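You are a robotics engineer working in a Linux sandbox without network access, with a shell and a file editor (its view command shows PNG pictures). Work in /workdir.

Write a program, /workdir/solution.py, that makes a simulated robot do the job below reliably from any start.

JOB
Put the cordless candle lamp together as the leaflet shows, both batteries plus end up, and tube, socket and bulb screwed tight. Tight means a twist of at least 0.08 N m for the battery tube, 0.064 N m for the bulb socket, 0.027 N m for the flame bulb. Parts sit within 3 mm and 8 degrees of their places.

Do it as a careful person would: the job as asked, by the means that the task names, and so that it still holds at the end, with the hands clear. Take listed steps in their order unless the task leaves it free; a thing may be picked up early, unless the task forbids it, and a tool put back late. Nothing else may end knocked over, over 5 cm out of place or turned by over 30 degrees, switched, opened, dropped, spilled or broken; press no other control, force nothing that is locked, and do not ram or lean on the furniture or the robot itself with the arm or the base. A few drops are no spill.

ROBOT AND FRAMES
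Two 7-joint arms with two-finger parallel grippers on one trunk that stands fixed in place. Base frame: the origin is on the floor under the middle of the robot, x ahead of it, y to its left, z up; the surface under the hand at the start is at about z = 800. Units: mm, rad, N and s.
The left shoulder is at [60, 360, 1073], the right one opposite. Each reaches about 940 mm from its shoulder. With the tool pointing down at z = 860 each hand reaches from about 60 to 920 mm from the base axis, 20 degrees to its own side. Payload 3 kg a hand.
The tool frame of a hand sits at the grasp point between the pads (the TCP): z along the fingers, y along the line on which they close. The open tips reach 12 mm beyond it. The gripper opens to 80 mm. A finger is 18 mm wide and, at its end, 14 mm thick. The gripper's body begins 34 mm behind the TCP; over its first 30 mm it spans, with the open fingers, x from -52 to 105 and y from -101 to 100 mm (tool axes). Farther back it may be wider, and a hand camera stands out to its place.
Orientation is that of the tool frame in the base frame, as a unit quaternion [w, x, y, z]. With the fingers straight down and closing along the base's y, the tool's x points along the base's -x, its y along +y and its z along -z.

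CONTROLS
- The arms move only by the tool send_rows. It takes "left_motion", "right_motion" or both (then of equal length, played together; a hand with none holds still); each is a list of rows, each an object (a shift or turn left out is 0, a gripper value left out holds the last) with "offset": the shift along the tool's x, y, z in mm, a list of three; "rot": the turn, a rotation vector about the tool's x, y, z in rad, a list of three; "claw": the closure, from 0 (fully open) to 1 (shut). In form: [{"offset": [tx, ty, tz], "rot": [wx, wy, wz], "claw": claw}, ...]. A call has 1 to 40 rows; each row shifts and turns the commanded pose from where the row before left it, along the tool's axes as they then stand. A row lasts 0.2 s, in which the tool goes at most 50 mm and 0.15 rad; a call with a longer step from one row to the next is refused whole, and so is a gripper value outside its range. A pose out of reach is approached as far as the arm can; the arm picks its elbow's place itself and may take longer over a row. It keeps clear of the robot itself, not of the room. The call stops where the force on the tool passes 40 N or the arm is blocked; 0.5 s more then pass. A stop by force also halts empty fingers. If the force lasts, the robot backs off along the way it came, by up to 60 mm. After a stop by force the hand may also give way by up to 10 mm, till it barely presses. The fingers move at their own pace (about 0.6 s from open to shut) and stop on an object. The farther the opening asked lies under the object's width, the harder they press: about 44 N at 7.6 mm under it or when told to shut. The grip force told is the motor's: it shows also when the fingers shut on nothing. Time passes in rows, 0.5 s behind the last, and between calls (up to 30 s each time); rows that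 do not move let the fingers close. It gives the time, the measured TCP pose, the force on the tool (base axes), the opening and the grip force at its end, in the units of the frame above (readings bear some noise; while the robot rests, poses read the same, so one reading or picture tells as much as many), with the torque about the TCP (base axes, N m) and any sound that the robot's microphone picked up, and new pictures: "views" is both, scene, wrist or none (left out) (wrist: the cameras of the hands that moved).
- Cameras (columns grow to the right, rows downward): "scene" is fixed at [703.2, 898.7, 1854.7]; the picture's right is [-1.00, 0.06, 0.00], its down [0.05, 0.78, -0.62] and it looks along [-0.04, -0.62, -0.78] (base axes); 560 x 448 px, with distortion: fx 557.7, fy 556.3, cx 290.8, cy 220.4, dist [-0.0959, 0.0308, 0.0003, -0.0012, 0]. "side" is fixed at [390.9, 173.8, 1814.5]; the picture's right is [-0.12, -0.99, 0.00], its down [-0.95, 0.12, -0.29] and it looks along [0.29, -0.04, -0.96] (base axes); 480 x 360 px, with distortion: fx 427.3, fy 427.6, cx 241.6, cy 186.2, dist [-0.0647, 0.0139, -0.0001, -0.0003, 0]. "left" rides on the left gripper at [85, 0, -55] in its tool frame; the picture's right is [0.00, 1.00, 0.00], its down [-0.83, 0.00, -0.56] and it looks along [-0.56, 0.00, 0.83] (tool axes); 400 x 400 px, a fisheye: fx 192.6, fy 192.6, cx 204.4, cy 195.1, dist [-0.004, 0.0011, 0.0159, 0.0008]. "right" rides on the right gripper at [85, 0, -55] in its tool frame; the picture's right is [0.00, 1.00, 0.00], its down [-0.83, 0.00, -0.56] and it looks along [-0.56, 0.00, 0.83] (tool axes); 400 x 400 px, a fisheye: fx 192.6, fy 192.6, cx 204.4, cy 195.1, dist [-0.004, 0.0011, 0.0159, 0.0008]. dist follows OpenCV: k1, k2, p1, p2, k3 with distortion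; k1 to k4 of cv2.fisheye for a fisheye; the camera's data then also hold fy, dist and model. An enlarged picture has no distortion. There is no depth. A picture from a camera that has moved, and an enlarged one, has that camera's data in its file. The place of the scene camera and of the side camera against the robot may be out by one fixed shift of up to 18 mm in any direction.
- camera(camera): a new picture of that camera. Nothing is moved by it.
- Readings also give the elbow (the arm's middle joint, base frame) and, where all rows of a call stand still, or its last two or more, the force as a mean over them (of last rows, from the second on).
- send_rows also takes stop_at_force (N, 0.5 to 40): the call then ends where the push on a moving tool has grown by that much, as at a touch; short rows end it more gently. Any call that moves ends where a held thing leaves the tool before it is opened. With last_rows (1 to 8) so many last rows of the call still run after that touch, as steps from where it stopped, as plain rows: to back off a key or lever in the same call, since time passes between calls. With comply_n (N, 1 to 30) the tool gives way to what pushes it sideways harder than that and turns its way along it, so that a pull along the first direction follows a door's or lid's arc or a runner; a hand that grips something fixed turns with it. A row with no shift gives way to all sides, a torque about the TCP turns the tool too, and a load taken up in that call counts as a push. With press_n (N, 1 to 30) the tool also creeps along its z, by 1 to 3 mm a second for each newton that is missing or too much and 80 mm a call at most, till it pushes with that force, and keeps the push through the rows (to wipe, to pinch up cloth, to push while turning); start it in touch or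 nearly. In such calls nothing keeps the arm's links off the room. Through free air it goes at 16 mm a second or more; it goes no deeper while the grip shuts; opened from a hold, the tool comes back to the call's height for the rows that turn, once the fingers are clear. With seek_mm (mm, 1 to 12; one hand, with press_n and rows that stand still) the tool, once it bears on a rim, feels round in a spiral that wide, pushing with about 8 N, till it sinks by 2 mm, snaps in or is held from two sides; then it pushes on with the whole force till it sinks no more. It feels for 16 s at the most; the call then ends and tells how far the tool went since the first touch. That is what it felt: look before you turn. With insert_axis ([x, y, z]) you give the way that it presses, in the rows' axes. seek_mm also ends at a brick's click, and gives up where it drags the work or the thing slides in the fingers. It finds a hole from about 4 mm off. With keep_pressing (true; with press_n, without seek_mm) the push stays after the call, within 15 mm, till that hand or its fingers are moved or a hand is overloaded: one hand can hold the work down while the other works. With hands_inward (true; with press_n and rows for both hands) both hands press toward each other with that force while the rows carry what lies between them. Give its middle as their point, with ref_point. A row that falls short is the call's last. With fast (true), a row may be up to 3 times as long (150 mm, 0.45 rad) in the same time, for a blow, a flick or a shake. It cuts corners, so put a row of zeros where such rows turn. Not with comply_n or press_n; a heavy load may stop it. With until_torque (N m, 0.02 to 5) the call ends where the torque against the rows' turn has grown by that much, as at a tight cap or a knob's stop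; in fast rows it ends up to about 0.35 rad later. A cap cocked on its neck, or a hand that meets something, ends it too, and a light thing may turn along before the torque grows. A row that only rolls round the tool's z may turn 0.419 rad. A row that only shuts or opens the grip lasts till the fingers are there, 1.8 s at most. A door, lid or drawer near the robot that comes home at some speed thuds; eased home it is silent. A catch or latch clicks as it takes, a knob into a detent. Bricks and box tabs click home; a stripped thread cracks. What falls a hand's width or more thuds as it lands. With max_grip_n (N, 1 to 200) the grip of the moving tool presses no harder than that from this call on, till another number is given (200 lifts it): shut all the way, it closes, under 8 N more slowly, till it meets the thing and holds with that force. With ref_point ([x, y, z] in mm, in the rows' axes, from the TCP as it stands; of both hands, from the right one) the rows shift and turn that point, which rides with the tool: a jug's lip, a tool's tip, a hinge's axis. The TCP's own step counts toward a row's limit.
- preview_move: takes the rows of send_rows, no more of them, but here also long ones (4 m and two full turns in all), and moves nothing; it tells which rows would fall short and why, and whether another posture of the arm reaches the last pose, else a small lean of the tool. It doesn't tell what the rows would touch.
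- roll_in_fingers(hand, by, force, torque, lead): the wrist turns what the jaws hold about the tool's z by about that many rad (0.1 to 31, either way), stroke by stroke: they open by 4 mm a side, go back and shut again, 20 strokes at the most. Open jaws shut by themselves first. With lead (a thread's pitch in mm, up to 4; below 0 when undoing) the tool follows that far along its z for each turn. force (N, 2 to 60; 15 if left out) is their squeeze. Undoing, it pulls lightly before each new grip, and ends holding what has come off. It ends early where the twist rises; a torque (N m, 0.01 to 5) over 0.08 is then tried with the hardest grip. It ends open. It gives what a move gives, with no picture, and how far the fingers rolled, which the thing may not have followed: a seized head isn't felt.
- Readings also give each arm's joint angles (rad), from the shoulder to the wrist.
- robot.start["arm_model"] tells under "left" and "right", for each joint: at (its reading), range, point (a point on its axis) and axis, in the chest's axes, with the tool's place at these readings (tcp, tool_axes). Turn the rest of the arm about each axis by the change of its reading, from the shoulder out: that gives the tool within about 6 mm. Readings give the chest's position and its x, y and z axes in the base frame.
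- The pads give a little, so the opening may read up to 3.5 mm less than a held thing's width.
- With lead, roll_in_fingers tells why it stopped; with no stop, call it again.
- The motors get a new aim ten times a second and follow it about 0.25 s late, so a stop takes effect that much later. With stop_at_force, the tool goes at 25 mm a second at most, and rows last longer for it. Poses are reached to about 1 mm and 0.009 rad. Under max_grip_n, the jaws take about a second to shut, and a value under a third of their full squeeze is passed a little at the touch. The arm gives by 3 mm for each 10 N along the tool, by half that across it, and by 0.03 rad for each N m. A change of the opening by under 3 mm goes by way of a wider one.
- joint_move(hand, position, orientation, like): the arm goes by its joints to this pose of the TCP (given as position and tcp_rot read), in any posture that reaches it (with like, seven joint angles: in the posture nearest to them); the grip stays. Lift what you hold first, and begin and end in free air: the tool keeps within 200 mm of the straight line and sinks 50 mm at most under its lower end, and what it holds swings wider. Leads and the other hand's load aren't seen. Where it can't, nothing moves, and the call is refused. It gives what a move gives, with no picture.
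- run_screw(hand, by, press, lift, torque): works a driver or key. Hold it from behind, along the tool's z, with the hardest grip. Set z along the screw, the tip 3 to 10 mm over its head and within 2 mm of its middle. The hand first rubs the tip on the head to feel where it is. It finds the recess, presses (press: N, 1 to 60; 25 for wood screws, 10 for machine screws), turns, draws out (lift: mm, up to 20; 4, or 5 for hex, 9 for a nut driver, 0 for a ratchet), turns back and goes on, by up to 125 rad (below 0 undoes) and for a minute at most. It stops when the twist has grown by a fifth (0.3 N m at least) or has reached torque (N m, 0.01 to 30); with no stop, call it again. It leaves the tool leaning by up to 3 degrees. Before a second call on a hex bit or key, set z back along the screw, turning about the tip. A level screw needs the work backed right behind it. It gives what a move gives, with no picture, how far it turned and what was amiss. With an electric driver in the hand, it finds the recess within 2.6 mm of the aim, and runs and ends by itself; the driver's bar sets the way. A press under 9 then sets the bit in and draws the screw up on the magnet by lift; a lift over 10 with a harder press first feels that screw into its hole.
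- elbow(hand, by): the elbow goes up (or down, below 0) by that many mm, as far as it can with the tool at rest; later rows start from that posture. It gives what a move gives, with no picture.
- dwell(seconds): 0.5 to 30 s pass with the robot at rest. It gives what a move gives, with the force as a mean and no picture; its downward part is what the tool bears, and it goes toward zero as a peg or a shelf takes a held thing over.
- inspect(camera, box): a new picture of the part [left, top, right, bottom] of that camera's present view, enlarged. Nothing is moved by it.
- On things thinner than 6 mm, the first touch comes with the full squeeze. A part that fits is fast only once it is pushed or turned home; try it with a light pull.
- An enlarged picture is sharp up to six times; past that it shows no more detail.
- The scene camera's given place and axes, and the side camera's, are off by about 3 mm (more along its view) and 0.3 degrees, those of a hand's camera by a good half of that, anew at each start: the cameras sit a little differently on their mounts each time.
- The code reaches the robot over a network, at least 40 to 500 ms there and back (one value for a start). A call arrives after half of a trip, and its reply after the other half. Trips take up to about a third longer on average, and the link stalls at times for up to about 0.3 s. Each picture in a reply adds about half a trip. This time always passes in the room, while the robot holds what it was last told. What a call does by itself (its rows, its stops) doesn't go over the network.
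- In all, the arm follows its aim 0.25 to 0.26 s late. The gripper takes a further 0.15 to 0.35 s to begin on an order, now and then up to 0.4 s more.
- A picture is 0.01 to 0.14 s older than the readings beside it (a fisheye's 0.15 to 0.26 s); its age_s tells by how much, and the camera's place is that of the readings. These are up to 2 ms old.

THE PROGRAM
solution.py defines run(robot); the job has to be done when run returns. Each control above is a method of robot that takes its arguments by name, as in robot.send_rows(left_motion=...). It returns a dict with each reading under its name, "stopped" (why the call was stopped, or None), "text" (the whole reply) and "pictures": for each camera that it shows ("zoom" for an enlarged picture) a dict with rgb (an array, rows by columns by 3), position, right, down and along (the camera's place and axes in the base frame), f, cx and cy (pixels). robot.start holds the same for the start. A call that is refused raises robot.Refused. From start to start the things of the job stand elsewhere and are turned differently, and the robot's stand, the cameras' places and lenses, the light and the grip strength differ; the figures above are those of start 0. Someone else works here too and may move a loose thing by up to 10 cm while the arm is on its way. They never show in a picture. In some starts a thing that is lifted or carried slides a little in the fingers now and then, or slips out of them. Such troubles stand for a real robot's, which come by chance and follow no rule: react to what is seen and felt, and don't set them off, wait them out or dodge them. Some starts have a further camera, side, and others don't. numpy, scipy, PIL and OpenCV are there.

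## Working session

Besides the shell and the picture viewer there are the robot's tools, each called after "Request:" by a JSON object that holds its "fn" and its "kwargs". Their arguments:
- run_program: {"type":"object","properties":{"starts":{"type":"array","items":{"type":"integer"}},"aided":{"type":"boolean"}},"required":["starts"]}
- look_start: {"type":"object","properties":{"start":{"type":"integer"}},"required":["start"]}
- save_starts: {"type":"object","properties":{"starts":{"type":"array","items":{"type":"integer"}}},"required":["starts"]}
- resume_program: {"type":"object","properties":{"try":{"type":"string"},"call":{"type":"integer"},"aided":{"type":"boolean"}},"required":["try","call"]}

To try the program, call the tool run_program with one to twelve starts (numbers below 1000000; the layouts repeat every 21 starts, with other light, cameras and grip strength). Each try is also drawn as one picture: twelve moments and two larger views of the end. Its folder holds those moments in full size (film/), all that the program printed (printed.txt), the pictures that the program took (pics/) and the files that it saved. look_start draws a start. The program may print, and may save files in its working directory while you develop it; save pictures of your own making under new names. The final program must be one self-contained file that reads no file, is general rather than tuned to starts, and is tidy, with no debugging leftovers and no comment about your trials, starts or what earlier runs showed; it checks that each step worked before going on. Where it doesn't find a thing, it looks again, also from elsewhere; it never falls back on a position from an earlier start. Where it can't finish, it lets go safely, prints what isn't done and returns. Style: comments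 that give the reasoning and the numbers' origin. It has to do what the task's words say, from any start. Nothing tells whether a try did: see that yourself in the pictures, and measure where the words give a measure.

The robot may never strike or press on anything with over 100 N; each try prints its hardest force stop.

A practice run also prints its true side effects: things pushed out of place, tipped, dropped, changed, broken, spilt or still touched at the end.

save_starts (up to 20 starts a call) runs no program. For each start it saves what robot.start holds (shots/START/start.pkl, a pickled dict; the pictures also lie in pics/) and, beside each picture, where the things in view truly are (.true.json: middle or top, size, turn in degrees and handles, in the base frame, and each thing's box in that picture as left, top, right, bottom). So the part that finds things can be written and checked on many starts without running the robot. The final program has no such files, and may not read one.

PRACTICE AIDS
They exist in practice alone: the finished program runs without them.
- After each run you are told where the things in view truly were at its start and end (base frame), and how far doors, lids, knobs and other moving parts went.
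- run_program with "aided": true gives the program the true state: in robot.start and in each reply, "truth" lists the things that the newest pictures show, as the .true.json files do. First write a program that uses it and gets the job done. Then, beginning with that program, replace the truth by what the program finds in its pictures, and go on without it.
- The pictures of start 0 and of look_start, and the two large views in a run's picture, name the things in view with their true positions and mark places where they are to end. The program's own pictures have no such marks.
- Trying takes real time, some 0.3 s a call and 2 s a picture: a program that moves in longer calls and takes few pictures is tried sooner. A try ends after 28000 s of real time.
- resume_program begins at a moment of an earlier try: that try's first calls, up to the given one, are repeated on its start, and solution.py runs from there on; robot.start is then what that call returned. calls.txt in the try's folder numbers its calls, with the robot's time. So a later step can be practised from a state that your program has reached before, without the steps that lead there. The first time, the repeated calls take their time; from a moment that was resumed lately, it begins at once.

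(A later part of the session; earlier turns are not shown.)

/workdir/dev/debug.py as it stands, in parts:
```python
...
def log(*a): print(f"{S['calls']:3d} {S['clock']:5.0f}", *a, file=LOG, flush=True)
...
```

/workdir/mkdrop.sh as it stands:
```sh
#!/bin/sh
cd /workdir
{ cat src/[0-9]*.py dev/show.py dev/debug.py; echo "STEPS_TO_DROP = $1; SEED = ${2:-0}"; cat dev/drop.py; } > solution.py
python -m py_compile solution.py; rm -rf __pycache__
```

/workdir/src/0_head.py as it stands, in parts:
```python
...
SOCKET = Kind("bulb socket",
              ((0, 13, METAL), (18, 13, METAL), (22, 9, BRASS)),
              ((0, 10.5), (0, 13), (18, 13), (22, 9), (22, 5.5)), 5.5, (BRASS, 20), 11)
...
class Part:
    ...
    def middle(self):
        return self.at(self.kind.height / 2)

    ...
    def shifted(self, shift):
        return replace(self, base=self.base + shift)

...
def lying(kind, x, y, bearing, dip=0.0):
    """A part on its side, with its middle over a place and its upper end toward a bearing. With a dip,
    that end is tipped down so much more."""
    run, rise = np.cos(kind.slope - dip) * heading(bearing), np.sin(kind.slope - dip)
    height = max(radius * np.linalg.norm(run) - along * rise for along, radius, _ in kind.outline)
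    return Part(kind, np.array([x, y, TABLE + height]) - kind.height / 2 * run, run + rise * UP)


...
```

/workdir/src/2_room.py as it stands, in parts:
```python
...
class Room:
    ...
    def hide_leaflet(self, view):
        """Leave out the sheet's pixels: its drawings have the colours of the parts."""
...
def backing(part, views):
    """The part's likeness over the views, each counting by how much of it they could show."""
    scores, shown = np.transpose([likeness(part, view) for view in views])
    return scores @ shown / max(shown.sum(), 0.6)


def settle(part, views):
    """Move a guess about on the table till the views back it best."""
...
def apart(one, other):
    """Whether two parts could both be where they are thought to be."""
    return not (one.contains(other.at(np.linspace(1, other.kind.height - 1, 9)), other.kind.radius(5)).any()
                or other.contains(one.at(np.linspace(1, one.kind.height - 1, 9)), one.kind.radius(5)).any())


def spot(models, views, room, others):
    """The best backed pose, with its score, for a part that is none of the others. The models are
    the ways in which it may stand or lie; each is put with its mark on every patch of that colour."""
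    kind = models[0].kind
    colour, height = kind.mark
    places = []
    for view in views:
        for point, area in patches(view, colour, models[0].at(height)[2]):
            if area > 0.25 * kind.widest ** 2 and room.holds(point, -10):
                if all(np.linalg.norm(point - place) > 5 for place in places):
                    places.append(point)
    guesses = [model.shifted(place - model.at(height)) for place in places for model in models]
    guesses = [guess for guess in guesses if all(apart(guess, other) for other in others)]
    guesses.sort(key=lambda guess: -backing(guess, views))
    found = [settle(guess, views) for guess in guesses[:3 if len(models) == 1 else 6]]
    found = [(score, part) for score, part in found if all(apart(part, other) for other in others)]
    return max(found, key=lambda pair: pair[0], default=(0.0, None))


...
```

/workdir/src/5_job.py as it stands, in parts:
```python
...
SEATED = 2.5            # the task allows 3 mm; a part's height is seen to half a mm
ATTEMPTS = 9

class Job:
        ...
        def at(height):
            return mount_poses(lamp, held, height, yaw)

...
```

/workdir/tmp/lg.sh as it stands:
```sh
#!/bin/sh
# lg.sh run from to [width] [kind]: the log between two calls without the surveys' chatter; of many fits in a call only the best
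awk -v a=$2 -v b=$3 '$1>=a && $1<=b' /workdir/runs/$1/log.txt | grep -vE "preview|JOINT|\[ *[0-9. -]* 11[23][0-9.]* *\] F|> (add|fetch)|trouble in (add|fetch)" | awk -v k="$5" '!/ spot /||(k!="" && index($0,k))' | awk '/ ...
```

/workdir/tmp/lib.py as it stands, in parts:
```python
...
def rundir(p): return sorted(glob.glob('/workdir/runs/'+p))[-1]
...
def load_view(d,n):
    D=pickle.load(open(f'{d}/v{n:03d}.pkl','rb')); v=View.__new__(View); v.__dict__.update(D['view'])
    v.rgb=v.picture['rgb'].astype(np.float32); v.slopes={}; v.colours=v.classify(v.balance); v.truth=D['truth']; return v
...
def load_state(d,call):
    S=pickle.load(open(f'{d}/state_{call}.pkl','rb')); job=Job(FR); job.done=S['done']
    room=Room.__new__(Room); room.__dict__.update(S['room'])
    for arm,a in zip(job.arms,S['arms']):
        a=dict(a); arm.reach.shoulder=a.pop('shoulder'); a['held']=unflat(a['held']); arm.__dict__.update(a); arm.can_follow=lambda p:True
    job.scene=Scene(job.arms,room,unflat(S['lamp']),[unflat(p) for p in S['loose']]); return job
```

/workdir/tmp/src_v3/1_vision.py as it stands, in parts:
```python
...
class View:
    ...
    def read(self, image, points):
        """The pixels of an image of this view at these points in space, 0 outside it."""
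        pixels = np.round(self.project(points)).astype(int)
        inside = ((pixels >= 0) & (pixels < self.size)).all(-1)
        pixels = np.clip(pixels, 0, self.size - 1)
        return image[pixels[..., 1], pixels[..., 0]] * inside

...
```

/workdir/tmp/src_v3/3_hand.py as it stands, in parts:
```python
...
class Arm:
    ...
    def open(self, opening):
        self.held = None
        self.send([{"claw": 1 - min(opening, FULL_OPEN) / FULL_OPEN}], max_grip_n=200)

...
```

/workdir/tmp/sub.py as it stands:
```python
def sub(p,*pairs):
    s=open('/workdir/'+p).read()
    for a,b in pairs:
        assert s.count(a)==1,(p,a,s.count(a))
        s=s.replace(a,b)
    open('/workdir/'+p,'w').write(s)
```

Request:
{"fn": "run_program", "kwargs": {"starts": [126,138,130,132,135,137], "aided": true}}

```text
start 126: the program ran to its end; ended at 576 s after 266 calls; force stops 0; side effects: none; picture: runs/036_start126/film.png
truly, at the start (base frame, mm): weighted lamp foot middle [712.0, 7.0, 820.0], turned -61.0 degrees; battery middle [801.0, -183.0, 825.0], turned -78.0 degrees; battery middle [627.0, 112.0, 825.0], turned 124.0 degrees; candle sleeve middle [652.0, -123.0, 848.0], turned -138.0 degrees; holly ring middle [731.0, 353.0, 808.0], turned 167.0 degrees; battery tube middle [871.0, -24.0, 860.0], turned 111.0 degrees; bulb socket middle [633.0, 164.0, 811.0], turned 15.0 degrees; flame bulb middle [844.0, -326.0, 829.0], turned 154.0 degrees; drilled parts block middle [730.0, -250.0, 810.0], turned -90.0 degrees
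truly, at the end (base frame, mm): weighted lamp foot middle [712.0, 9.0, 820.0], turned -52.0 degrees; battery middle [712.0, 10.0, 923.0], turned 0.0 degrees; battery middle [712.0, 9.0, 873.0], turned 121.0 degrees; candle sleeve middle [712.0, 9.0, 892.0], turned -126.0 degrees; holly ring middle [712.0, 9.0, 852.0], turned 122.0 degrees; battery tube middle [712.0, 9.0, 890.0], turned 36.0 degrees; bulb socket middle [712.0, 9.0, 954.0], turned -11.0 degrees; flame bulb middle [712.0, 9.0, 984.0], turned -177.0 degrees
truly, parts that move: top wrapping sideboard drawer slides from 0 (shut) to 308 (open) mm: 0 at the start, 0 to 0 on the way, 0 at the end; middle wrapping sideboard drawer slides from 0 (shut) to 308 (open) mm: 0 at the start, 0 to 0 on the way, 0 at the end
Step 2, attempt 1: the battery tube left the fingers.
The lamp is together.
robot time 576 s, calls 266, real 754 s

start 138: the program ran to its end; ended at 621 s after 273 calls; force stops 0; side effects: none; picture: runs/036_start138/film.png
truly, at the start (base frame, mm): weighted lamp foot middle [835.0, -158.0, 820.0], turned 31.0 degrees; battery middle [871.0, -306.0, 825.0], turned 73.0 degrees; battery middle [668.0, -87.0, 825.0], turned -111.0 degrees; candle sleeve middle [659.0, -173.0, 848.0], turned 111.0 degrees; holly ring middle [624.0, 235.0, 808.0], turned -113.0 degrees; battery tube middle [791.0, -319.0, 860.0], turned 143.0 degrees; bulb socket middle [625.0, -80.0, 811.0], turned -124.0 degrees; flame bulb middle [828.0, -386.0, 829.0], turned -48.0 degrees; drilled parts block middle [680.0, -350.0, 810.0], turned -90.0 degrees; leaflet middle [827.0, 142.0, 933.0], turned -90.0 degrees
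truly, at the end (base frame, mm): weighted lamp foot middle [624.0, 121.0, 820.0], turned 69.0 degrees; battery middle [624.0, 121.0, 923.0], turned 156.0 degrees; candle sleeve middle [623.0, 121.0, 892.0], turned 138.0 degrees; holly ring middle [622.0, 121.0, 852.0], turned -107.0 degrees; battery tube middle [624.0, 121.0, 890.0], turned -169.0 degrees; bulb socket middle [624.0, 121.0, 954.0], turned -103.0 degrees; flame bulb middle [624.0, 121.0, 984.0], turned 7.0 degrees; drilled parts block middle [680.0, -350.0, 810.0], turned -90.0 degrees; tissue box middle [729.0, 551.0, 836.0], turned -72.0 degrees
truly, parts that move: top wrapping sideboard drawer slides from 0 (shut) to 308 (open) mm: 0 at the start, 0 to 0 on the way, 0 at the end; middle wrapping sideboard drawer slides from 0 (shut) to 308 (open) mm: 0 at the start, 0 to 0 on the way, 0 at the end; right wrapping sideboard door turns from 0 (shut) to 108 (open) degrees: 0 at the start, 0 to 0 on the way, 0 at the end
Step 2, attempt 1: the battery tube left the fingers.
The lamp is together.
robot time 621 s, calls 273, real 783 s

start 130: the program ran to its end; ended at 557 s after 272 calls; force stops 0; side effects: none; picture: runs/036_start130/film.png
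truly, at the start (base frame, mm): weighted lamp foot middle [607.0, -9.0, 820.0], turned 171.0 degrees; battery middle [693.0, -164.0, 825.0], turned -8.0 degrees; battery middle [568.0, -209.0, 825.0], turned -63.0 degrees; candle sleeve middle [645.0, -126.0, 848.0], turned 120.0 degrees; holly ring middle [725.0, -42.0, 808.0], turned -116.0 degrees; battery tube middle [851.0, -250.0, 860.0], turned 152.0 degrees; bulb socket middle [644.0, 299.0, 811.0], turned -10.0 degrees; flame bulb middle [838.0, -164.0, 829.0], turned -108.0 degrees; drilled parts block middle [680.0, -300.0, 810.0], turned -90.0 degrees; leaflet middle [811.0, 247.0, 933.0], turned -90.0 degrees
truly, at the end (base frame, mm): weighted lamp foot middle [613.0, -9.0, 820.0], turned 159.0 degrees; battery middle [613.0, -10.0, 923.0], turned 61.0 degrees; battery middle [613.0, -9.0, 873.0], turned -81.0 degrees; candle sleeve middle [613.0, -10.0, 892.0], turned 88.0 degrees; holly ring middle [613.0, -11.0, 852.0], turned -160.0 degrees; battery tube middle [613.0, -9.0, 890.0], turned -165.0 degrees; bulb socket middle [613.0, -9.0, 954.0], turned -84.0 degrees; flame bulb middle [613.0, -9.0, 984.0], turned -168.0 degrees; drilled parts block middle [680.0, -300.0, 810.0], turned -90.0 degrees; tissue box middle [729.0, 602.0, 836.0], turned -72.0 degrees
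truly, parts that move: top wrapping sideboard drawer slides from 0 (shut) to 308 (open) mm: 0 at the start, 0 to 0 on the way, 0 at the end; right wrapping sideboard door turns from 0 (shut) to 108 (open) degrees: 0 at the start, 0 to 0 on the way, 0 at the end; middle wrapping sideboard drawer slides from 0 (shut) to 308 (open) mm: 0 at the start, 0 to 0 on the way, 0 at the end
Step 2, attempt 1: the battery tube left the fingers.
The lamp is together.
robot time 557 s, calls 272, real 782 s

start 132: the program ran to its end; ended at 689 s after 320 calls; force stops 0; side effects: none; picture: runs/036_start132/film.png
truly, at the start (base frame, mm): weighted lamp foot middle [735.0, -35.0, 820.0], turned -103.0 degrees; battery middle [704.0, -122.0, 825.0], turned 40.0 degrees; battery middle [589.0, -131.0, 825.0], turned 53.0 degrees; candle sleeve middle [898.0, -271.0, 848.0], turned 92.0 degrees; holly ring middle [614.0, 38.0, 808.0], turned -36.0 degrees; battery tube middle [772.0, -159.0, 860.0], turned 86.0 degrees; bulb socket middle [598.0, 272.0, 811.0], turned 169.0 degrees; flame bulb middle [619.0, -319.0, 829.0], turned 161.0 degrees; drilled parts block middle [680.0, -250.0, 810.0], turned -90.0 degrees; leaflet middle [823.0, 269.0, 933.0], turned -93.0 degrees
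truly, at the end (base frame, mm): weighted lamp foot middle [687.0, -39.0, 820.0], turned -133.0 degrees; battery middle [687.0, -39.0, 923.0], turned 8.0 degrees; battery middle [687.0, -39.0, 873.0], turned 34.0 degrees; candle sleeve middle [688.0, -39.0, 892.0], turned 117.0 degrees; holly ring middle [688.0, -39.0, 852.0], turned -66.0 degrees; battery tube middle [687.0, -39.0, 890.0], turned -54.0 degrees; bulb socket middle [687.0, -39.0, 954.0], turned 118.0 degrees; flame bulb middle [687.0, -39.0, 984.0], turned -146.0 degrees
truly, parts that move: top wrapping sideboard drawer slides from 0 (shut) to 308 (open) mm: 0 at the start, 0 to 0 on the way, 0 at the end; right wrapping sideboard door turns from 0 (shut) to 108 (open) degrees: 0 at the start, 0 to 0 on the way, 0 at the end; middle wrapping sideboard drawer slides from 0 (shut) to 308 (open) mm: 0 at the start, 0 to 0 on the way, 0 at the end
Step 2, attempt 1: the foot left the fingers.
Step 2, attempt 1: the battery tube left the fingers.
The lamp is together.
robot time 689 s, calls 320, real 949 s

start 135: the program ran to its end; ended at 603 s after 287 calls; force stops 0; side effects: none; picture: runs/036_start135/film.png
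truly, at the start (base frame, mm): weighted lamp foot middle [833.0, -352.0, 820.0], turned -174.0 degrees; battery middle [562.0, -230.0, 825.0], turned 27.0 degrees; battery middle [568.0, -157.0, 825.0], turned -176.0 degrees; candle sleeve middle [585.0, -352.0, 848.0], turned -76.0 degrees; holly ring middle [677.0, -27.0, 808.0], turned -70.0 degrees; battery tube middle [745.0, -129.0, 860.0], turned -25.0 degrees; bulb socket middle [575.0, 118.0, 811.0], turned 106.0 degrees; flame bulb middle [830.0, -233.0, 829.0], turned -112.0 degrees; leaflet middle [829.0, 170.0, 933.0], turned -91.0 degrees; drilled parts block middle [680.0, -350.0, 810.0], turned -90.0 degrees
truly, at the end (base frame, mm): weighted lamp foot middle [790.0, -361.0, 820.0], turned -151.0 degrees; battery middle [790.0, -361.0, 923.0], turned 157.0 degrees; candle sleeve middle [790.0, -362.0, 892.0], turned -83.0 degrees; holly ring middle [790.0, -361.0, 852.0], turned -64.0 degrees; battery tube middle [790.0, -361.0, 890.0], turned -28.0 degrees; bulb socket middle [790.0, -361.0, 954.0], turned 57.0 degrees; flame bulb middle [790.0, -361.0, 984.0], turned -91.0 degrees; drilled parts block middle [680.0, -350.0, 810.0], turned -90.0 degrees; tissue box middle [729.0, 552.0, 836.0], turned -72.0 degrees
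truly, parts that move: top wrapping sideboard drawer slides from 0 (shut) to 308 (open) mm: 0 at the start, 0 to 0 on the way, 0 at the end; right wrapping sideboard door turns from 0 (shut) to 108 (open) degrees: 0 at the start, 0 to 0 on the way, 0 at the end; middle wrapping sideboard drawer slides from 0 (shut) to 308 (open) mm: 0 at the start, 0 to 0 on the way, 0 at the end
Step 2, attempt 1: the battery tube left the fingers.
The lamp is together.
robot time 603 s, calls 287, real 752 s

start 137: the program ran to its end; ended at 559 s after 258 calls; force stops 0; side effects: none; picture: runs/036_start137/film.png
truly, at the start (base frame, mm): weighted lamp foot middle [696.0, -88.0, 820.0], turned -36.0 degrees; battery middle [824.0, -157.0, 825.0], turned 7.0 degrees; battery middle [583.0, -305.0, 825.0], turned 156.0 degrees; candle sleeve middle [775.0, -271.0, 848.0], turned -120.0 degrees; holly ring middle [599.0, 59.0, 808.0], turned -165.0 degrees; battery tube middle [867.0, -41.0, 860.0], turned 4.0 degrees; bulb socket middle [566.0, -17.0, 811.0], turned 25.0 degrees; flame bulb middle [583.0, -385.0, 829.0], turned -10.0 degrees; drilled parts block middle [680.0, -300.0, 810.0], turned -90.0 degrees; leaflet middle [833.0, 229.0, 933.0], turned -91.0 degrees
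truly, at the end (base frame, mm): weighted lamp foot middle [697.0, -88.0, 820.0], turned -31.0 degrees; battery middle [696.0, -88.0, 923.0], turned 39.0 degrees; battery middle [696.0, -88.0, 873.0], turned 161.0 degrees; candle sleeve middle [696.0, -88.0, 892.0], turned -105.0 degrees; holly ring middle [696.0, -88.0, 852.0], turned 169.0 degrees; battery tube middle [697.0, -88.0, 890.0], turned 165.0 degrees; bulb socket middle [697.0, -88.0, 954.0], turned 13.0 degrees; flame bulb middle [697.0, -88.0, 984.0], turned 15.0 degrees; tissue box middle [729.0, 601.0, 836.0], turned -72.0 degrees; drilled parts block middle [680.0, -300.0, 810.0], turned -90.0 degrees
truly, parts that move: top wrapping sideboard drawer slides from 0 (shut) to 308 (open) mm: 0 at the start, 0 to 0 on the way, 0 at the end; right wrapping sideboard door turns from 0 (shut) to 108 (open) degrees: 0 at the start, 0 to 0 on the way, 0 at the end
Step 2, attempt 1: the battery tube left the fingers.
The lamp is together.
robot time 559 s, calls 258, real 754 s
```

```bash
cd /workdir; for s in 126 138 130 132 135 137; do n=$(grep SABOTAGE runs/036_start$s/log.txt | awk '{print $1}'); echo == $s; tmp/lg.sh 036_start$s $((n+15)) $((n+45)) 165 tube | grep -E "fit(2s|1s?) battery tube|spot|seek|> pick_up.*tube" | sed 's/battery tube//' | head -8; done
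```

```text
== 126
 51 107 spot  in v11+7 0.83 [871.5 -23.4 800. ] [0.0, 0.0, 1.0] err [1.5 0.6 0. ] tilt 0/0
 51 107 > pick_up right  cost 58 [870.08, -23.97, 909.6, 0.19, -0.49, 3.52] -> None
 63 148 #3 v21 fit1  moved [0. 0. 0.5] s=0.44 like=0.50/0.91 err [ 0.3 -0.4 0.9] tilt 0/0 local [-52.9 -0. 95. ] -29.9
 63 148 #4 v21 fit1s  moved [ 0.2 -0.3 0.5] s=0.44 like=0.49/0.91 err [ 0.4 -0.6 1. ] tilt 0/0 local [-52.5 -0. 95.2] -29.7
 72 162 #7 v22 fit1  moved [ 0. 0. -2.7] s=0.65 like=0.45/1.00 err [-0.6 0.1 -0.7] tilt 0/0 local [ -0.6 -0.3 143.8] 0.1
== 138
 66 141 spot  in v15+7 0.84 [ 792.2 -319.9 800. ] [0.0, 0.0, 1.0] err [ 2.2 -0.9 0. ] tilt 0/0
 66 141 > pick_up right  cost 0 [792.17, -319.92, 910.0, 0.0, -0.0, 0.92] -> None
 78 184 #7 v25 fit1  moved [-0. 0. 0.8] s=0.50 like=0.64/0.95 err [-0.3 -0.2 0.6] tilt 0/0 local [ 0. -0. 109.3] -0.0
 78 184 #8 v25 fit1s  moved [-0. 0. 0.7] s=0.50 like=0.64/0.95 err [-0.3 -0.2 0.5] tilt 0/0 local [ 0. -0. 109.4] -0.0
== 130
 51 94 spot  in v11+7 0.80 [ 851.1 -247.3 800. ] [0.0, 0.0, 1.0] err [0.1 0.7 0. ] tilt 0/0
 51 94 > pick_up right  cost 41 [850.63, -247.42, 909.95, 0.05, -0.17, 0.31] -> None
 63 128 #3 v21 fit1  moved [-0. -0. 0.5] s=0.60 like=0.70/0.90 err [-0.2 0. 0.6] tilt 0/0 local [ 19.6 -0. 108.4] 10.1
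 63 128 #4 v21 fit1s  moved [-0.1 -0.4 0.5] s=0.60 like=0.70/0.90 err [-0.3 -0.1 0.6] tilt 0/0 local [ 20. -0. 108.3] 10.3
 72 140 #7 v22 fit1  moved [ 0. 0. -2.6] s=0.59 like=0.47/1.00 err [-0.7 0.2 -0.6] tilt 0/0 local [ -0.8 1.1 142.7] -0.0
== 132
 95 195 spot  in v25+7 0.28 [679.6 62.5 800. ] [0.0, 0.0, 1.0] err [ -5.4 -39.5 47. ] tilt 0/94
 95 195 spot  in v25+7 0.92 [675.8 41. 816.8] [0.17, 0.98, -0.06] err [ 0.9 -2. 0.2] tilt 93/94
 95 195 > pick_up left  cost 302 [680.12, 66.07, 817.79, 0.52, -0.09, -1.74] -> (battery tube, array([621.3, 308.9, 816.8]), array([-0.2, 1. , -0.1]))
 99 233 #7 v34 fit2s  moved [-0.2 1.7 0. ] s=0.57 like=0.92/1.00 err [-0.1 -0.2 0.2] tilt 93/94 local [-43. -0.9 25.3] -123.4
109 256 #8 v35 fit2s  moved [-1.1 0.5 0. ] s=0.51 like=0.90/1.00 err [-0.3 -0.5 0.2] tilt 93/93 local [-43.2 -0.3 24.4] -123.8
109 256 > pick_up left  cost 75 [608.57, 356.12, 816.71, -0.42, -0.11, -1.33] -> None
113 265 #9 v37 fit2s  moved [-0.4 -0.1 0. ] s=0.57 like=0.88/1.00 err [-0.3 -0.5 0.2] tilt 93/93 local [-25.5 -0.1 59.4] -68.5
120 282 #10 v38 fit1  moved [0. 0. 0.] s=0.54 like=0.80/0.71 err [-0.5 0.1 0.4] tilt 0/0 local [-44.6 0. 20.4] -68.4
== 135
 66 127 spot  in v15+7 0.24 [ 839.2 -302.2 800. ] [0.0, 0.0, 1.0] err [-28.8 -33.2 47. ] tilt 0/94
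 66 127 spot  in v15+7 0.95 [ 828.4 -312.3 816.8] [0.68, 0.73, -0.06] err [1.1 0.6 0.2] tilt 93/94
 66 127 > pick_up right  cost 301 [846.39, -292.93, 818.15, 0.13, -0.12, 0.82] -> (battery tube, array([ 769.4, -148.9, 816.8]), array([-1. , -0.3, -0.1]
 72 169 #6 v24 fit2s  moved [-0.7 -0.9 0. ] s=0.51 like=0.61/1.00 err [-0.2 0.2 0.2] tilt 93/94 local [35.1 0.7 37.2] 103.6
 83 195 #7 v25 fit2s  moved [ 0.9 -0.1 0. ] s=0.52 like=0.95/1.00 err [ 0.9 -0.2 0.2] tilt 93/93 local [34.2 1. 36.9] 103.7
 83 195 > pick_up right  cost 72 [743.23, -157.14, 817.91, 0.13, -0.42, 0.29] -> None
 87 208 #8 v27 fit2s  moved [-1.1 -0.4 0. ] s=0.58 like=0.93/1.00 err [-0.2 -0.6 0.2] tilt 93/93 local [-6.7 0.3 50.2] -68.5
== 137
 52 108 spot  in v11+7 0.20 [715.3 30. 800. ] [0.0, 0.0, 1.0] err [ 21.3 -39. 47. ] tilt 0/94
 52 108 spot  in v11+7 0.91 [718.3 12.5 816.8] [-0.4, 0.91, -0.06] err [ 0.4 -1.6 0.2] tilt 93/94
 52 108 > pick_up left  cost 136 [682.58, 92.87, 816.09, -0.26, -0.35, -0.64] -> None
 56 134 #2 v20 fit2s  moved [-0.4 1. 0. ] s=0.54 like=0.82/0.97 err [-0.1 -0.6 0.2] tilt 93/94 local [-49.5 -42.6 69.9] -68.9
 63 153 #3 v21 fit1  moved [0. 0. 3.2] s=0.51 like=0.66/0.76 err [ 0. 0.8 -0.9] tilt 0/1 local [-76.7 0. 35.1] -69.2
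 63 153 #4 v21 fit1s  moved [-0.4 -0.2 2.8] s=0.51 like=0.64/0.78 err [-0.1 0.7 -1.3] tilt 1/1 local [-77.2 0. 34.8] -69.5
 71 168 #7 v22 fit1  moved [ 0. 0. -2.7] s=0.62 like=0.43/1.00 err [-0.3 0.6 -0.7] tilt 0/0 local [ -0.1 0.4 143.5] -0.1
```

```bash
cd /workdir; for r in 035_start138 035_start133 034_start134; do tmp/lg.sh $r 190 999 150 socket | grep -E "spot bulb socket.*\[|fit2s? bulb socket" | head -7; done; grep -h -B1 "socket is not where" runs/035_start138/log.txt | grep -oE "#[0-9]+ v[0-9]+" | head
```

```text
211 450 spot bulb socket in v46+7 0.27 [657.6 86.7 813. ] [-0.92, -0.38, 0.0] err [ 240.4 -327.5 802. ] tilt 90/180
234 504 spot bulb socket in v55+7 0.13 [516.4 241.3 800. ] [0.0, 0.0, 1.0] err [ 109.4 -168.7 800. ] tilt 0/180
234 504 spot bulb socket in v55+7 0.60 [521.3 118.6 813. ] [-0.22, -0.98, 0.0] err [ 111.8 -302.1 802. ] tilt 90/180
238 536 #43 v64 fit2s bulb socket moved [ 2.7 -0.2 0. ] s=0.19 like=0.26/1.00 err [ 114.5 -302.3 802. ] tilt 90/180 local [-25.8 -7.9 29.9] 0.0
304 683 spot bulb socket in v83+7 0.18 [517.5 342.2 800. ] [0.0, 0.0, 1.0] err [110.5 -67.8 800. ] tilt 0/180
304 683 spot bulb socket in v83+7 0.72 [517.6 313.9 813. ] [-0.1, 0.99, 0.0] err [109.5 -85.2 802. ] tilt 90/180
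308 710 #62 v92 fit2s bulb socket moved [3.4 5.5 0. ] s=0.51 like=0.24/1.00 err [112.9 -79.3 802. ] tilt 90/180 local [17.4 -7.3 36. ] 0.0
259 535 spot bulb socket in v65+7 0.11 [ 778.5 -183. 800. ] [0.0, 0.0, 1.0] err [ 212.5 -179. 800. ] tilt 0/180
259 535 spot bulb socket in v65+7 0.23 [ 774.2 -171. 813. ] [0.37, -0.93, 0.0] err [ 212.3 -177.2 802. ] tilt 90/180
282 589 spot bulb socket in v74+7 0.16 [ 763.3 -184.1 813. ] [0.86, -0.52, 0.0] err [ 206.7 -185.8 802. ] tilt 90/180
305 645 spot bulb socket in v83+7 0.13 [ 759.1 -190. 813. ] [0.99, -0.1, 0.0] err [ 204. -187.1 802. ] tilt 90/180
329 703 spot bulb socket in v92+7 0.14 [ 618.2 -248.3 800. ] [0.0, 0.0, 1.0] err [ 52.2 -244.3 800. ] tilt 0/180
329 703 spot bulb socket in v92+7 0.66 [ 617.4 -237.3 813. ] [-0.02, -1.0, 0.0] err [ 51.2 -244.3 802. ] tilt 90/180
351 776 #64 v105 fit2s bulb socket moved [10.8 3.9 0. ] s=0.30 like=0.13/1.00 err [ 60.5 -234.8 802. ] tilt 90/180 local [ 4.4 -20.2 42.3] 0.0
256 522 spot bulb socket in v65+7 0.13 [563.6 25.1 800. ] [0.0, 0.0, 1.0] err [ -3.4 290.1 798. ] tilt 0/97
256 522 spot bulb socket in v65+7 0.53 [567.4 3.4 813. ] [-0.12, 0.99, 0.0] err [ -0.9 279.3 800. ] tilt 90/97
260 547 #41 v74 fit2s bulb socket moved [-2.6 1.6 0. ] s=0.11 like=0.06/1.00 err [ -2.1 281. 800. ] tilt 90/97 local [ 3.8 -3. 41.1] -70.1
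328 674 spot bulb socket in v93+7 0.13 [562.9 118.5 800. ] [0.0, 0.0, 1.0] err [ -4.1 383.5 798. ] tilt 0/97
328 674 spot bulb socket in v93+7 0.56 [565.3 101.9 813. ] [-0.19, 0.98, 0.0] err [ -3.7 377.8 800. ] tilt 90/97
332 700 #46 v102 fit2s bulb socket moved [ 0.4 -1.9 0. ] s=0.13 like=0.06/1.00 err [ -2.7 376. 800. ] tilt 90/97 local [ 0.9 -1.1 42.6] -70.0
377 782 spot bulb socket in v112+7 0.02 [690.3 -36.4 813. ] [-0.56, -0.83, 0.0] err [117.1 219.5 800. ] tilt 90/97
#54 v64
#88 v94
```

```bash
cd /workdir; export OMP_NUM_THREADS=1 OPENBLAS_NUM_THREADS=1; cat > tmp/e.py <<'E'
exec(open('/workdir/tmp/sub.py').read())
sub('src/2_room.py',
('''    guesses = [model.shifted(place - model.at(height)) for place in places for model in models]
    guesses = [guess for guess in guesses if all(apart(guess, other) for other in others)]
    guesses.sort(key=lambda guess: -backing(guess, views))
    found = [settle(guess, views) for guess in guesses[:3 if len(models) == 1 else 6]]
    found = [(score, part) for score, part in found if all(apart(part, other) for other in others)]
    return max(found, key=lambda pair: pair[0], default=(0.0, None))
''','''
    def possible(part):     # brass beyond the front edge is a drawer's handle
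        return part.middle[0] > room.front - 3 and all(apart(part, other) for other in others)

    guesses = filter(possible, (model.shifted(place - model.at(height)) for place in places for model in models))
    guesses = sorted(guesses, key=lambda guess: -backing(guess, views))
    found = [settle(guess, views) for guess in guesses[:3 if len(models) == 1 else 6]]
    return max((pair for pair in found if possible(pair[1])), key=lambda pair: pair[0], default=(0.0, None))
'''))
sub('src/5_job.py',("ATTEMPTS = 9","ATTEMPTS = 12"))
E
python tmp/e.py; python tmp/d4.py 035_start138 4 57 58 64 92; cat > tmp/t_fs.py <<'E'
exec(open('/workdir/tmp/lib.py').read())
import re
for run in sys.argv[1:]:
    d=rundir(run); L=open(d+'/log.txt').read(); vs=sorted({int(x) for x in re.findall(r'in v(\d+)\+7',L)})
    st=sorted(int(f.split('_')[-1][:-4]) for f in glob.glob(d+'/state_*')); sc=load_state(d,st[-1]).scene; out=[]
    for v0 in vs[1:]:
        views=[load_view(d,v0+k) for k in range(8)]
        for v in views: sc.room.hide_leaflet(v)
        s,p=spot([lying(SOCKET,0,0,a) for a in np.arange(16)*np.pi/8],views,sc.room,[sc.lamp]+[p for p in sc.loose if p.kind is not SOCKET])
        out.append(f'{s:.2f}'+(str(p.middle[:2].round()) if s>.3 else ''))
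    print(run,sc.room.front,*out,flush=True)
E
python tmp/t_fs.py 035_start138 035_start133 & python tmp/t_fs.py 034_start134 035_start140; wait
```

```text
035_start138 530.0 0.00 0.27 0.27 0.00 0.00 0.48[529. 330.] 0.00 0.00
034_start134 580.0 0.70[ 795. -152.] 0.00 0.00 0.00 0.00 0.00 0.00 0.00 0.02
035_start140 532.0 0.00 0.00 0.00 0.00 0.00 0.00 0.00 0.00
035_start133 630.0 0.00 0.00 0.00 0.23 0.16 0.13 0.00 0.00 0.20 0.09
```

View /workdir/tmp/a.png

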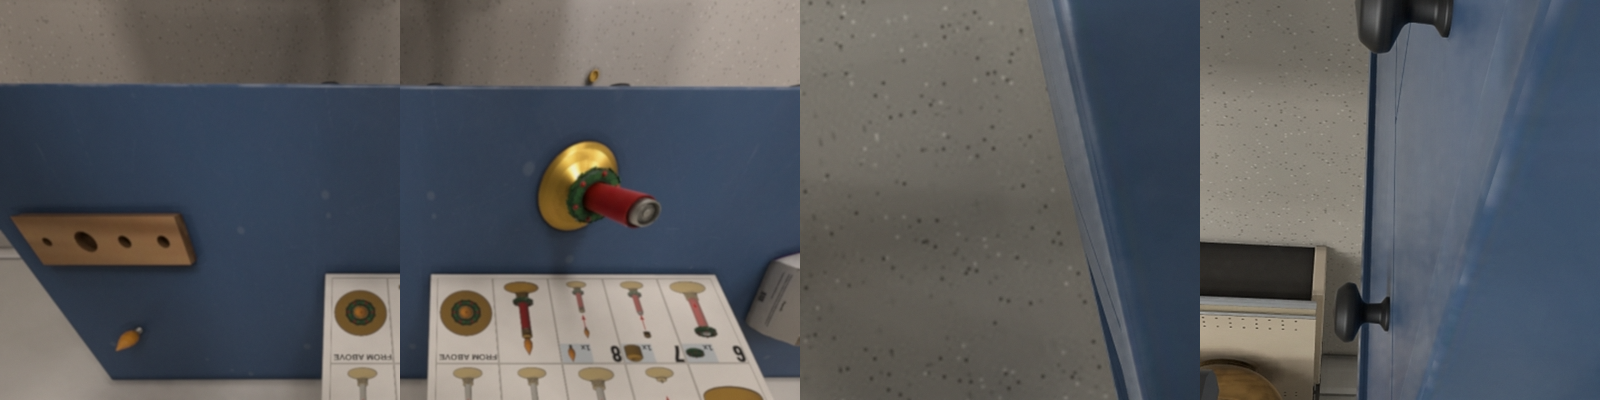

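```bash
cd /workdir; sed -i "s/# brass beyond the front edge is a drawer's handle/# what shows beyond the front edge is on the floor/" src/2_room.py; ./mkdrop.sh "[2,3,5,5]" 0
```

```text
(no output)
```

Request:
{"fn": "run_program", "kwargs": {"starts": [151,152,153,154,155,156,157,158], "aided": true}}

```text
start 151: the program ran to its end; ended at 573 s after 295 calls; force stops 0; side effects: none; picture: runs/037_start151/film.png
truly, at the start (base frame, mm): weighted lamp foot middle [607.0, -9.0, 820.0], turned 171.0 degrees; battery middle [693.0, -164.0, 825.0], turned -8.0 degrees; battery middle [568.0, -209.0, 825.0], turned -63.0 degrees; candle sleeve middle [645.0, -126.0, 848.0], turned 120.0 degrees; holly ring middle [725.0, -42.0, 808.0], turned -116.0 degrees; battery tube middle [851.0, -250.0, 860.0], turned 152.0 degrees; bulb socket middle [644.0, 299.0, 811.0], turned -10.0 degrees; flame bulb middle [838.0, -164.0, 829.0], turned -108.0 degrees; drilled parts block middle [680.0, -300.0, 810.0], turned -90.0 degrees; leaflet middle [811.0, 247.0, 933.0], turned -90.0 degrees
truly, at the end (base frame, mm): weighted lamp foot middle [609.0, -3.0, 820.0], turned 150.0 degrees; battery middle [609.0, -3.0, 923.0], turned 59.0 degrees; battery middle [609.0, -3.0, 873.0], turned -63.0 degrees; candle sleeve middle [608.0, -3.0, 892.0], turned 115.0 degrees; holly ring middle [609.0, -3.0, 852.0], turned -124.0 degrees; battery tube middle [609.0, -3.0, 890.0], turned -174.0 degrees; bulb socket middle [609.0, -3.0, 954.0], turned -84.0 degrees; flame bulb middle [609.0, -3.0, 984.0], turned -171.0 degrees; tissue box middle [729.0, 602.0, 836.0], turned -72.0 degrees; drilled parts block middle [680.0, -300.0, 810.0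], turned -90.0 degrees
truly, parts that move: top wrapping sideboard drawer slides from 0 (shut) to 308 (open) mm: 0 at the start, 0 to 0 on the way, 0 at the end; right wrapping sideboard door turns from 0 (shut) to 108 (open) degrees: 0 at the start, 0 to 0 on the way, 0 at the end; middle wrapping sideboard drawer slides from 0 (shut) to 308 (open) mm: 0 at the start, 0 to 0 on the way, 0 at the end
Step 6, attempt 1: the holly ring is not where it was.
Step 6, attempt 2: the holly ring left the fingers.
The lamp is together.
robot time 573 s, calls 295, real 823 s

start 152: the program ran to its end; ended at 817 s after 428 calls; force stops 0; side effects: none; picture: runs/037_start152/film.png
truly, at the start (base frame, mm): weighted lamp foot middle [694.0, -80.0, 820.0], turned 140.0 degrees; battery middle [606.0, -380.0, 825.0], turned 35.0 degrees; battery middle [757.0, -235.0, 825.0], turned 28.0 degrees; candle sleeve middle [598.0, -8.0, 848.0], turned -86.0 degrees; holly ring middle [582.0, -133.0, 808.0], turned -93.0 degrees; battery tube middle [578.0, 98.0, 860.0], turned -167.0 degrees; bulb socket middle [641.0, 187.0, 811.0], turned 104.0 degrees; flame bulb middle [596.0, -207.0, 829.0], turned 53.0 degrees; leaflet middle [787.0, 229.0, 933.0], turned -88.0 degrees; drilled parts block middle [680.0, -300.0, 810.0], turned -90.0 degrees; top wrapping sideboard drawer middle [674.0, 250.0, 630.0], slid to 0.0 (shut 0.0, open 308.0)
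truly, at the end (base frame, mm): weighted lamp foot middle [694.0, -80.0, 820.0], turned 148.0 degrees; battery middle [695.0, -80.0, 873.0], turned 71.0 degrees; battery middle [694.0, -79.0, 923.0], turned 56.0 degrees; candle sleeve middle [694.0, -80.0, 892.0], turned -95.0 degrees; holly ring middle [721.0, -24.0, 813.0], turned -91.0 degrees; battery tube middle [694.0, -80.0, 890.0], turned -174.0 degrees; bulb socket middle [641.0, 187.0, 811.0], turned 104.0 degrees; flame bulb middle [596.0, -207.0, 829.0], turned 53.0 degrees; drilled parts block middle [680.0, -300.0, 810.0], turned -90.0 degrees; tissue box middle [729.0, 601.0, 836.0], turned -72.0 degrees
truly, parts that move: top wrapping sideboard drawer slides from 0 (shut) to 308 (open) mm: 0 at the start, 0 to 0 on the way, 0 at the end; right wrapping sideboard door turns from 0 (shut) to 108 (open) degrees: 0 at the start, 0 to 0 on the way, 0 at the end
Step 2, attempt 1: the battery tube left the fingers.
Step 6, attempt 1: the holly ring left the fingers.
Step 6, attempt 2: the holly ring is not to be seen on the lamp.
Step 6, attempt 3: the holly ring is not to be seen on the lamp.
Step 6, attempt 4: the holly ring is not to be seen on the lamp.
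Step 6, attempt 5: the holly ring is not to be seen on the lamp.
Step 6, attempt 6: the holly ring is not to be seen on the lamp.
Step 6, attempt 7: the holly ring is not to be seen on the lamp.
Step 6, attempt 8: the holly ring is not to be seen on the lamp.
Step 6, attempt 9: the holly ring is not to be seen on the lamp.
Step 6, attempt 10: the holly ring is not to be seen on the lamp.
Step 6, attempt 11: the holly ring is not to be seen on the lamp.
Step 6, attempt 12: the holly ring is not to be seen on the lamp.
Not done: holly ring, bulb socket, flame bulb.
robot time 817 s, calls 428, real 960 s

start 153: the program ran to its end; ended at 696 s after 300 calls; force stops 0; side effects: none; picture: runs/037_start153/film.png
truly, at the start (base frame, mm): weighted lamp foot middle [735.0, -35.0, 820.0], turned -103.0 degrees; battery middle [704.0, -122.0, 825.0], turned 40.0 degrees; battery middle [589.0, -131.0, 825.0], turned 53.0 degrees; candle sleeve middle [898.0, -271.0, 848.0], turned 92.0 degrees; holly ring middle [614.0, 38.0, 808.0], turned -36.0 degrees; battery tube middle [772.0, -159.0, 860.0], turned 86.0 degrees; bulb socket middle [597.0, 273.0, 811.0], turned 169.0 degrees; flame bulb middle [620.0, -319.0, 829.0], turned 162.0 degrees; drilled parts block middle [680.0, -250.0, 810.0], turned -90.0 degrees; leaflet middle [823.0, 269.0, 933.0], turned -93.0 degrees
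truly, at the end (base frame, mm): weighted lamp foot middle [699.0, -33.0, 820.0], turned -102.0 degrees; battery middle [699.0, -33.0, 873.0], turned 27.0 degrees; battery middle [699.0, -33.0, 923.0], turned -57.0 degrees; candle sleeve middle [698.0, -34.0, 892.0], turned 112.0 degrees; holly ring middle [698.0, -33.0, 852.0], turned -65.0 degrees; battery tube middle [699.0, -33.0, 890.0], turned 82.0 degrees; bulb socket middle [699.0, -33.0, 954.0], turned 127.0 degrees; flame bulb middle [699.0, -33.0, 984.0], turned -140.0 degrees
truly, parts that move: top wrapping sideboard drawer slides from 0 (shut) to 308 (open) mm: 0 at the start, 0 to 0 on the way, 0 at the end; right wrapping sideboard door turns from 0 (shut) to 108 (open) degrees: 0 at the start, 0 to 0 on the way, 0 at the end; middle wrapping sideboard drawer slides from 0 (shut) to 308 (open) mm: 0 at the start, 0 to 0 on the way, 0 at the end
Step 2, attempt 1: the foot is not where it was.
Step 3, attempt 1: the battery left the fingers.
The lamp is together.
robot time 696 s, calls 300, real 870 s

start 154: the program ran to its end; ended at 610 s after 278 calls; force stops 0; side effects: none; picture: runs/037_start154/film.png
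truly, at the start (base frame, mm): weighted lamp foot middle [810.0, -84.0, 820.0], turned 115.0 degrees; battery middle [709.0, -245.0, 825.0], turned -114.0 degrees; battery middle [667.0, -31.0, 825.0], turned -77.0 degrees; candle sleeve middle [908.0, -116.0, 848.0], turned 17.0 degrees; holly ring middle [707.0, 43.0, 808.0], turned 12.0 degrees; battery tube middle [869.0, -212.0, 860.0], turned -43.0 degrees; bulb socket middle [755.0, 113.0, 811.0], turned 96.0 degrees; flame bulb middle [680.0, -285.0, 829.0], turned -154.0 degrees; drilled parts block middle [780.0, -300.0, 810.0], turned -90.0 degrees
truly, at the end (base frame, mm): weighted lamp foot middle [768.0, -112.0, 820.0], turned -25.0 degrees; battery middle [769.0, -112.0, 923.0], turned -92.0 degrees; battery middle [769.0, -112.0, 873.0], turned -102.0 degrees; candle sleeve middle [769.0, -112.0, 892.0], turned -71.0 degrees; holly ring middle [769.0, -112.0, 852.0], turned -27.0 degrees; battery tube middle [768.0, -112.0, 890.0], turned -154.0 degrees; bulb socket middle [768.0, -112.0, 954.0], turned -16.0 degrees; flame bulb middle [768.0, -112.0, 984.0], turned -156.0 degrees
truly, parts that move: top wrapping sideboard drawer slides from 0 (shut) to 308 (open) mm: 0 at the start, 0 to 0 on the way, 0 at the end; right wrapping sideboard door turns from 0 (shut) to 108 (open) degrees: 0 at the start, 0 to 0 on the way, 0 at the end; middle wrapping sideboard drawer slides from 0 (shut) to 308 (open) mm: 0 at the start, 0 to 0 on the way, 0 at the end
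Step 6, attempt 1: the holly ring left the fingers.
The lamp is together.
robot time 610 s, calls 278, real 790 s

start 155: the program ran to its end; ended at 625 s after 291 calls; force stops 0; side effects: none; picture: runs/037_start155/film.png
truly, at the start (base frame, mm): weighted lamp foot middle [666.0, 190.0, 820.0], turned 109.0 degrees; battery middle [640.0, -273.0, 825.0], turned 1.0 degrees; battery middle [832.0, -403.0, 825.0], turned -54.0 degrees; candle sleeve middle [734.0, -130.0, 848.0], turned -22.0 degrees; holly ring middle [633.0, 2.0, 808.0], turned 136.0 degrees; battery tube middle [801.0, -154.0, 860.0], turned 170.0 degrees; bulb socket middle [731.0, -58.0, 811.0], turned 173.0 degrees; flame bulb middle [896.0, -165.0, 829.0], turned -177.0 degrees; drilled parts block middle [730.0, -350.0, 810.0], turned -90.0 degrees; leaflet middle [889.0, 170.0, 933.0], turned -90.0 degrees
truly, at the end (base frame, mm): weighted lamp foot middle [730.0, 52.0, 820.0], turned 117.0 degrees; battery middle [730.0, 53.0, 873.0], turned 74.0 degrees; battery middle [730.0, 53.0, 923.0], turned 35.0 degrees; candle sleeve middle [730.0, 53.0, 892.0], turned 80.0 degrees; holly ring middle [730.0, 54.0, 852.0], turned -164.0 degrees; battery tube middle [730.0, 52.0, 890.0], turned -149.0 degrees; bulb socket middle [730.0, 52.0, 954.0], turned -128.0 degrees; flame bulb middle [730.0, 52.0, 984.0], turned 121.0 degrees; drilled parts block middle [730.0, -350.0, 810.0], turned -90.0 degrees
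truly, parts that move: top wrapping sideboard drawer slides from 0 (shut) to 308 (open) mm: 0 at the start, 0 to 0 on the way, 0 at the end; middle wrapping sideboard drawer slides from 0 (shut) to 308 (open) mm: 0 at the start, 0 to 0 on the way, 0 at the end; right wrapping sideboard door turns from 0 (shut) to 108 (open) degrees: 0 at the start, 0 to 0 on the way, 0 at the end
Step 6, attempt 1: the holly ring left the fingers.
The lamp is together.
robot time 625 s, calls 291, real 831 s

start 156: the program ran to its end; ended at 2011 s after 696 calls; force stops 0; side effects: none; picture: runs/037_start156/film.png
truly, at the start (base frame, mm): weighted lamp foot middle [833.0, -352.0, 820.0], turned -174.0 degrees; battery middle [562.0, -230.0, 825.0], turned 27.0 degrees; battery middle [568.0, -157.0, 825.0], turned -176.0 degrees; candle sleeve middle [585.0, -352.0, 848.0], turned -76.0 degrees; holly ring middle [677.0, -27.0, 808.0], turned -70.0 degrees; battery tube middle [745.0, -129.0, 860.0], turned -25.0 degrees; bulb socket middle [575.0, 118.0, 811.0], turned 106.0 degrees; flame bulb middle [830.0, -233.0, 829.0], turned -112.0 degrees; leaflet middle [829.0, 170.0, 933.0], turned -91.0 degrees; drilled parts block middle [680.0, -350.0, 810.0], turned -90.0 degrees
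truly, at the end (base frame, mm): weighted lamp foot middle [788.0, -367.0, 820.0], turned -156.0 degrees; battery middle [789.0, -366.0, 873.0], turned 2.0 degrees; battery middle [788.0, -366.0, 923.0], turned 57.0 degrees; candle sleeve middle [789.0, -367.0, 892.0], turned -88.0 degrees; holly ring middle [789.0, -367.0, 852.0], turned -55.0 degrees; battery tube middle [788.0, -367.0, 890.0], turned -58.0 degrees; bulb socket middle [788.0, -367.0, 954.0], turned 4.0 degrees; flame bulb middle [788.0, -367.0, 984.0], turned -88.0 degrees; drilled parts block middle [683.0, -349.0, 810.0], turned -92.0 degrees; tissue box middle [729.0, 552.0, 836.0], turned -72.0 degrees
truly, parts that move: top wrapping sideboard drawer slides from 0 (shut) to 308 (open) mm: 0 at the start, 0 to 0 on the way, 0 at the end; right wrapping sideboard door turns from 0 (shut) to 108 (open) degrees: 0 at the start, 0 to 0 on the way, 0 at the end; middle wrapping sideboard drawer slides from 0 (shut) to 308 (open) mm: 0 at the start, 0 to 0 on the way, 0 at the end
Step 2, attempt 1: the battery tube left the fingers.
Step 3, attempt 1: the battery left the fingers.
Step 6, attempt 1: the holly ring left the fingers.
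Step 7, attempt 1: the bulb socket left the fingers.
Step 7, attempt 2: the bulb socket left the fingers.
Step 7, attempt 3: the bulb socket left the fingers.
Step 7, attempt 4: the fingers met something on the way down to the bulb socket.
Step 7, attempt 5: the fingers met something on the way down to the bulb socket.
Step 7, attempt 6: the fingers met something on the way down to the bulb socket.
Step 7, attempt 7: the fingers met something on the way down to the bulb socket.
Step 7, attempt 8: the fingers met something on the way down to the bulb socket.
Step 7, attempt 9: the fingers met something on the way down to the bulb socket.
The lamp is together.
robot time 2011 s, calls 696, real 2849 s

start 157: the program ran to its end; ended at 562 s after 256 calls; force stops 0; side effects: none; picture: runs/037_start157/film.png
truly, at the start (base frame, mm): weighted lamp foot middle [713.0, 31.0, 820.0], turned -15.0 degrees; battery middle [631.0, 101.0, 825.0], turned -78.0 degrees; battery middle [857.0, -289.0, 825.0], turned 78.0 degrees; candle sleeve middle [767.0, -93.0, 848.0], turned -59.0 degrees; holly ring middle [650.0, 294.0, 808.0], turned -20.0 degrees; battery tube middle [611.0, -65.0, 860.0], turned 76.0 degrees; bulb socket middle [601.0, 211.0, 811.0], turned 114.0 degrees; flame bulb middle [758.0, -199.0, 829.0], turned -30.0 degrees; drilled parts block middle [680.0, -200.0, 810.0], turned -90.0 degrees; leaflet middle [830.0, 329.0, 933.0], turned -92.0 degrees
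truly, at the end (base frame, mm): weighted lamp foot middle [716.0, 31.0, 820.0], turned -20.0 degrees; battery middle [715.0, 31.0, 923.0], turned 158.0 degrees; candle sleeve middle [715.0, 31.0, 892.0], turned -5.0 degrees; holly ring middle [716.0, 31.0, 852.0], turned -57.0 degrees; battery tube middle [716.0, 31.0, 890.0], turned 93.0 degrees; bulb socket middle [716.0, 31.0, 954.0], turned 95.0 degrees; flame bulb middle [716.0, 31.0, 984.0], turned 54.0 degrees
truly, parts that move: top wrapping sideboard drawer slides from 0 (shut) to 308 (open) mm: 0 at the start, 0 to 0 on the way, 0 at the end; middle wrapping sideboard drawer slides from 0 (shut) to 308 (open) mm: 0 at the start, 0 to 0 on the way, 0 at the end
Step 6, attempt 1: the holly ring left the fingers.
The lamp is together.
robot time 562 s, calls 256, real 634 s

start 158: the program ran to its end; ended at 562 s after 281 calls; force stops 0; side effects: none; picture: runs/037_start158/film.png
truly, at the start (base frame, mm): weighted lamp foot middle [696.0, -88.0, 820.0], turned -36.0 degrees; battery middle [824.0, -157.0, 825.0], turned 7.0 degrees; battery middle [583.0, -304.0, 825.0], turned 156.0 degrees; candle sleeve middle [775.0, -271.0, 848.0], turned -120.0 degrees; holly ring middle [599.0, 59.0, 808.0], turned -165.0 degrees; battery tube middle [867.0, -41.0, 860.0], turned 4.0 degrees; bulb socket middle [566.0, -17.0, 811.0], turned 25.0 degrees; flame bulb middle [583.0, -384.0, 829.0], turned -10.0 degrees; leaflet middle [833.0, 229.0, 933.0], turned -91.0 degrees; drilled parts block middle [680.0, -300.0, 810.0], turned -90.0 degrees
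truly, at the end (base frame, mm): weighted lamp foot middle [697.0, -84.0, 820.0], turned -41.0 degrees; battery middle [696.0, -84.0, 923.0], turned 31.0 degrees; battery middle [696.0, -84.0, 873.0], turned 160.0 degrees; candle sleeve middle [698.0, -84.0, 892.0], turned -116.0 degrees; holly ring middle [697.0, -84.0, 852.0], turned 54.0 degrees; battery tube middle [697.0, -84.0, 890.0], turned 40.0 degrees; bulb socket middle [697.0, -84.0, 954.0], turned 1.0 degrees; flame bulb middle [697.0, -84.0, 984.0], turned 3.0 degrees; drilled parts block middle [680.0, -300.0, 810.0], turned -90.0 degrees; tissue box middle [729.0, 602.0, 836.0], turned -72.0 degrees
truly, parts that move: top wrapping sideboard drawer slides from 0 (shut) to 308 (open) mm: 0 at the start, 0 to 0 on the way, 0 at the end; right wrapping sideboard door turns from 0 (shut) to 108 (open) degrees: 0 at the start, 0 to 0 on the way, 0 at the end
Step 6, attempt 1: the holly ring left the fingers.
Step 6, attempt 2: the holly ring is not to be seen on the lamp.
The lamp is together.
robot time 562 s, calls 281, real 781 s
```

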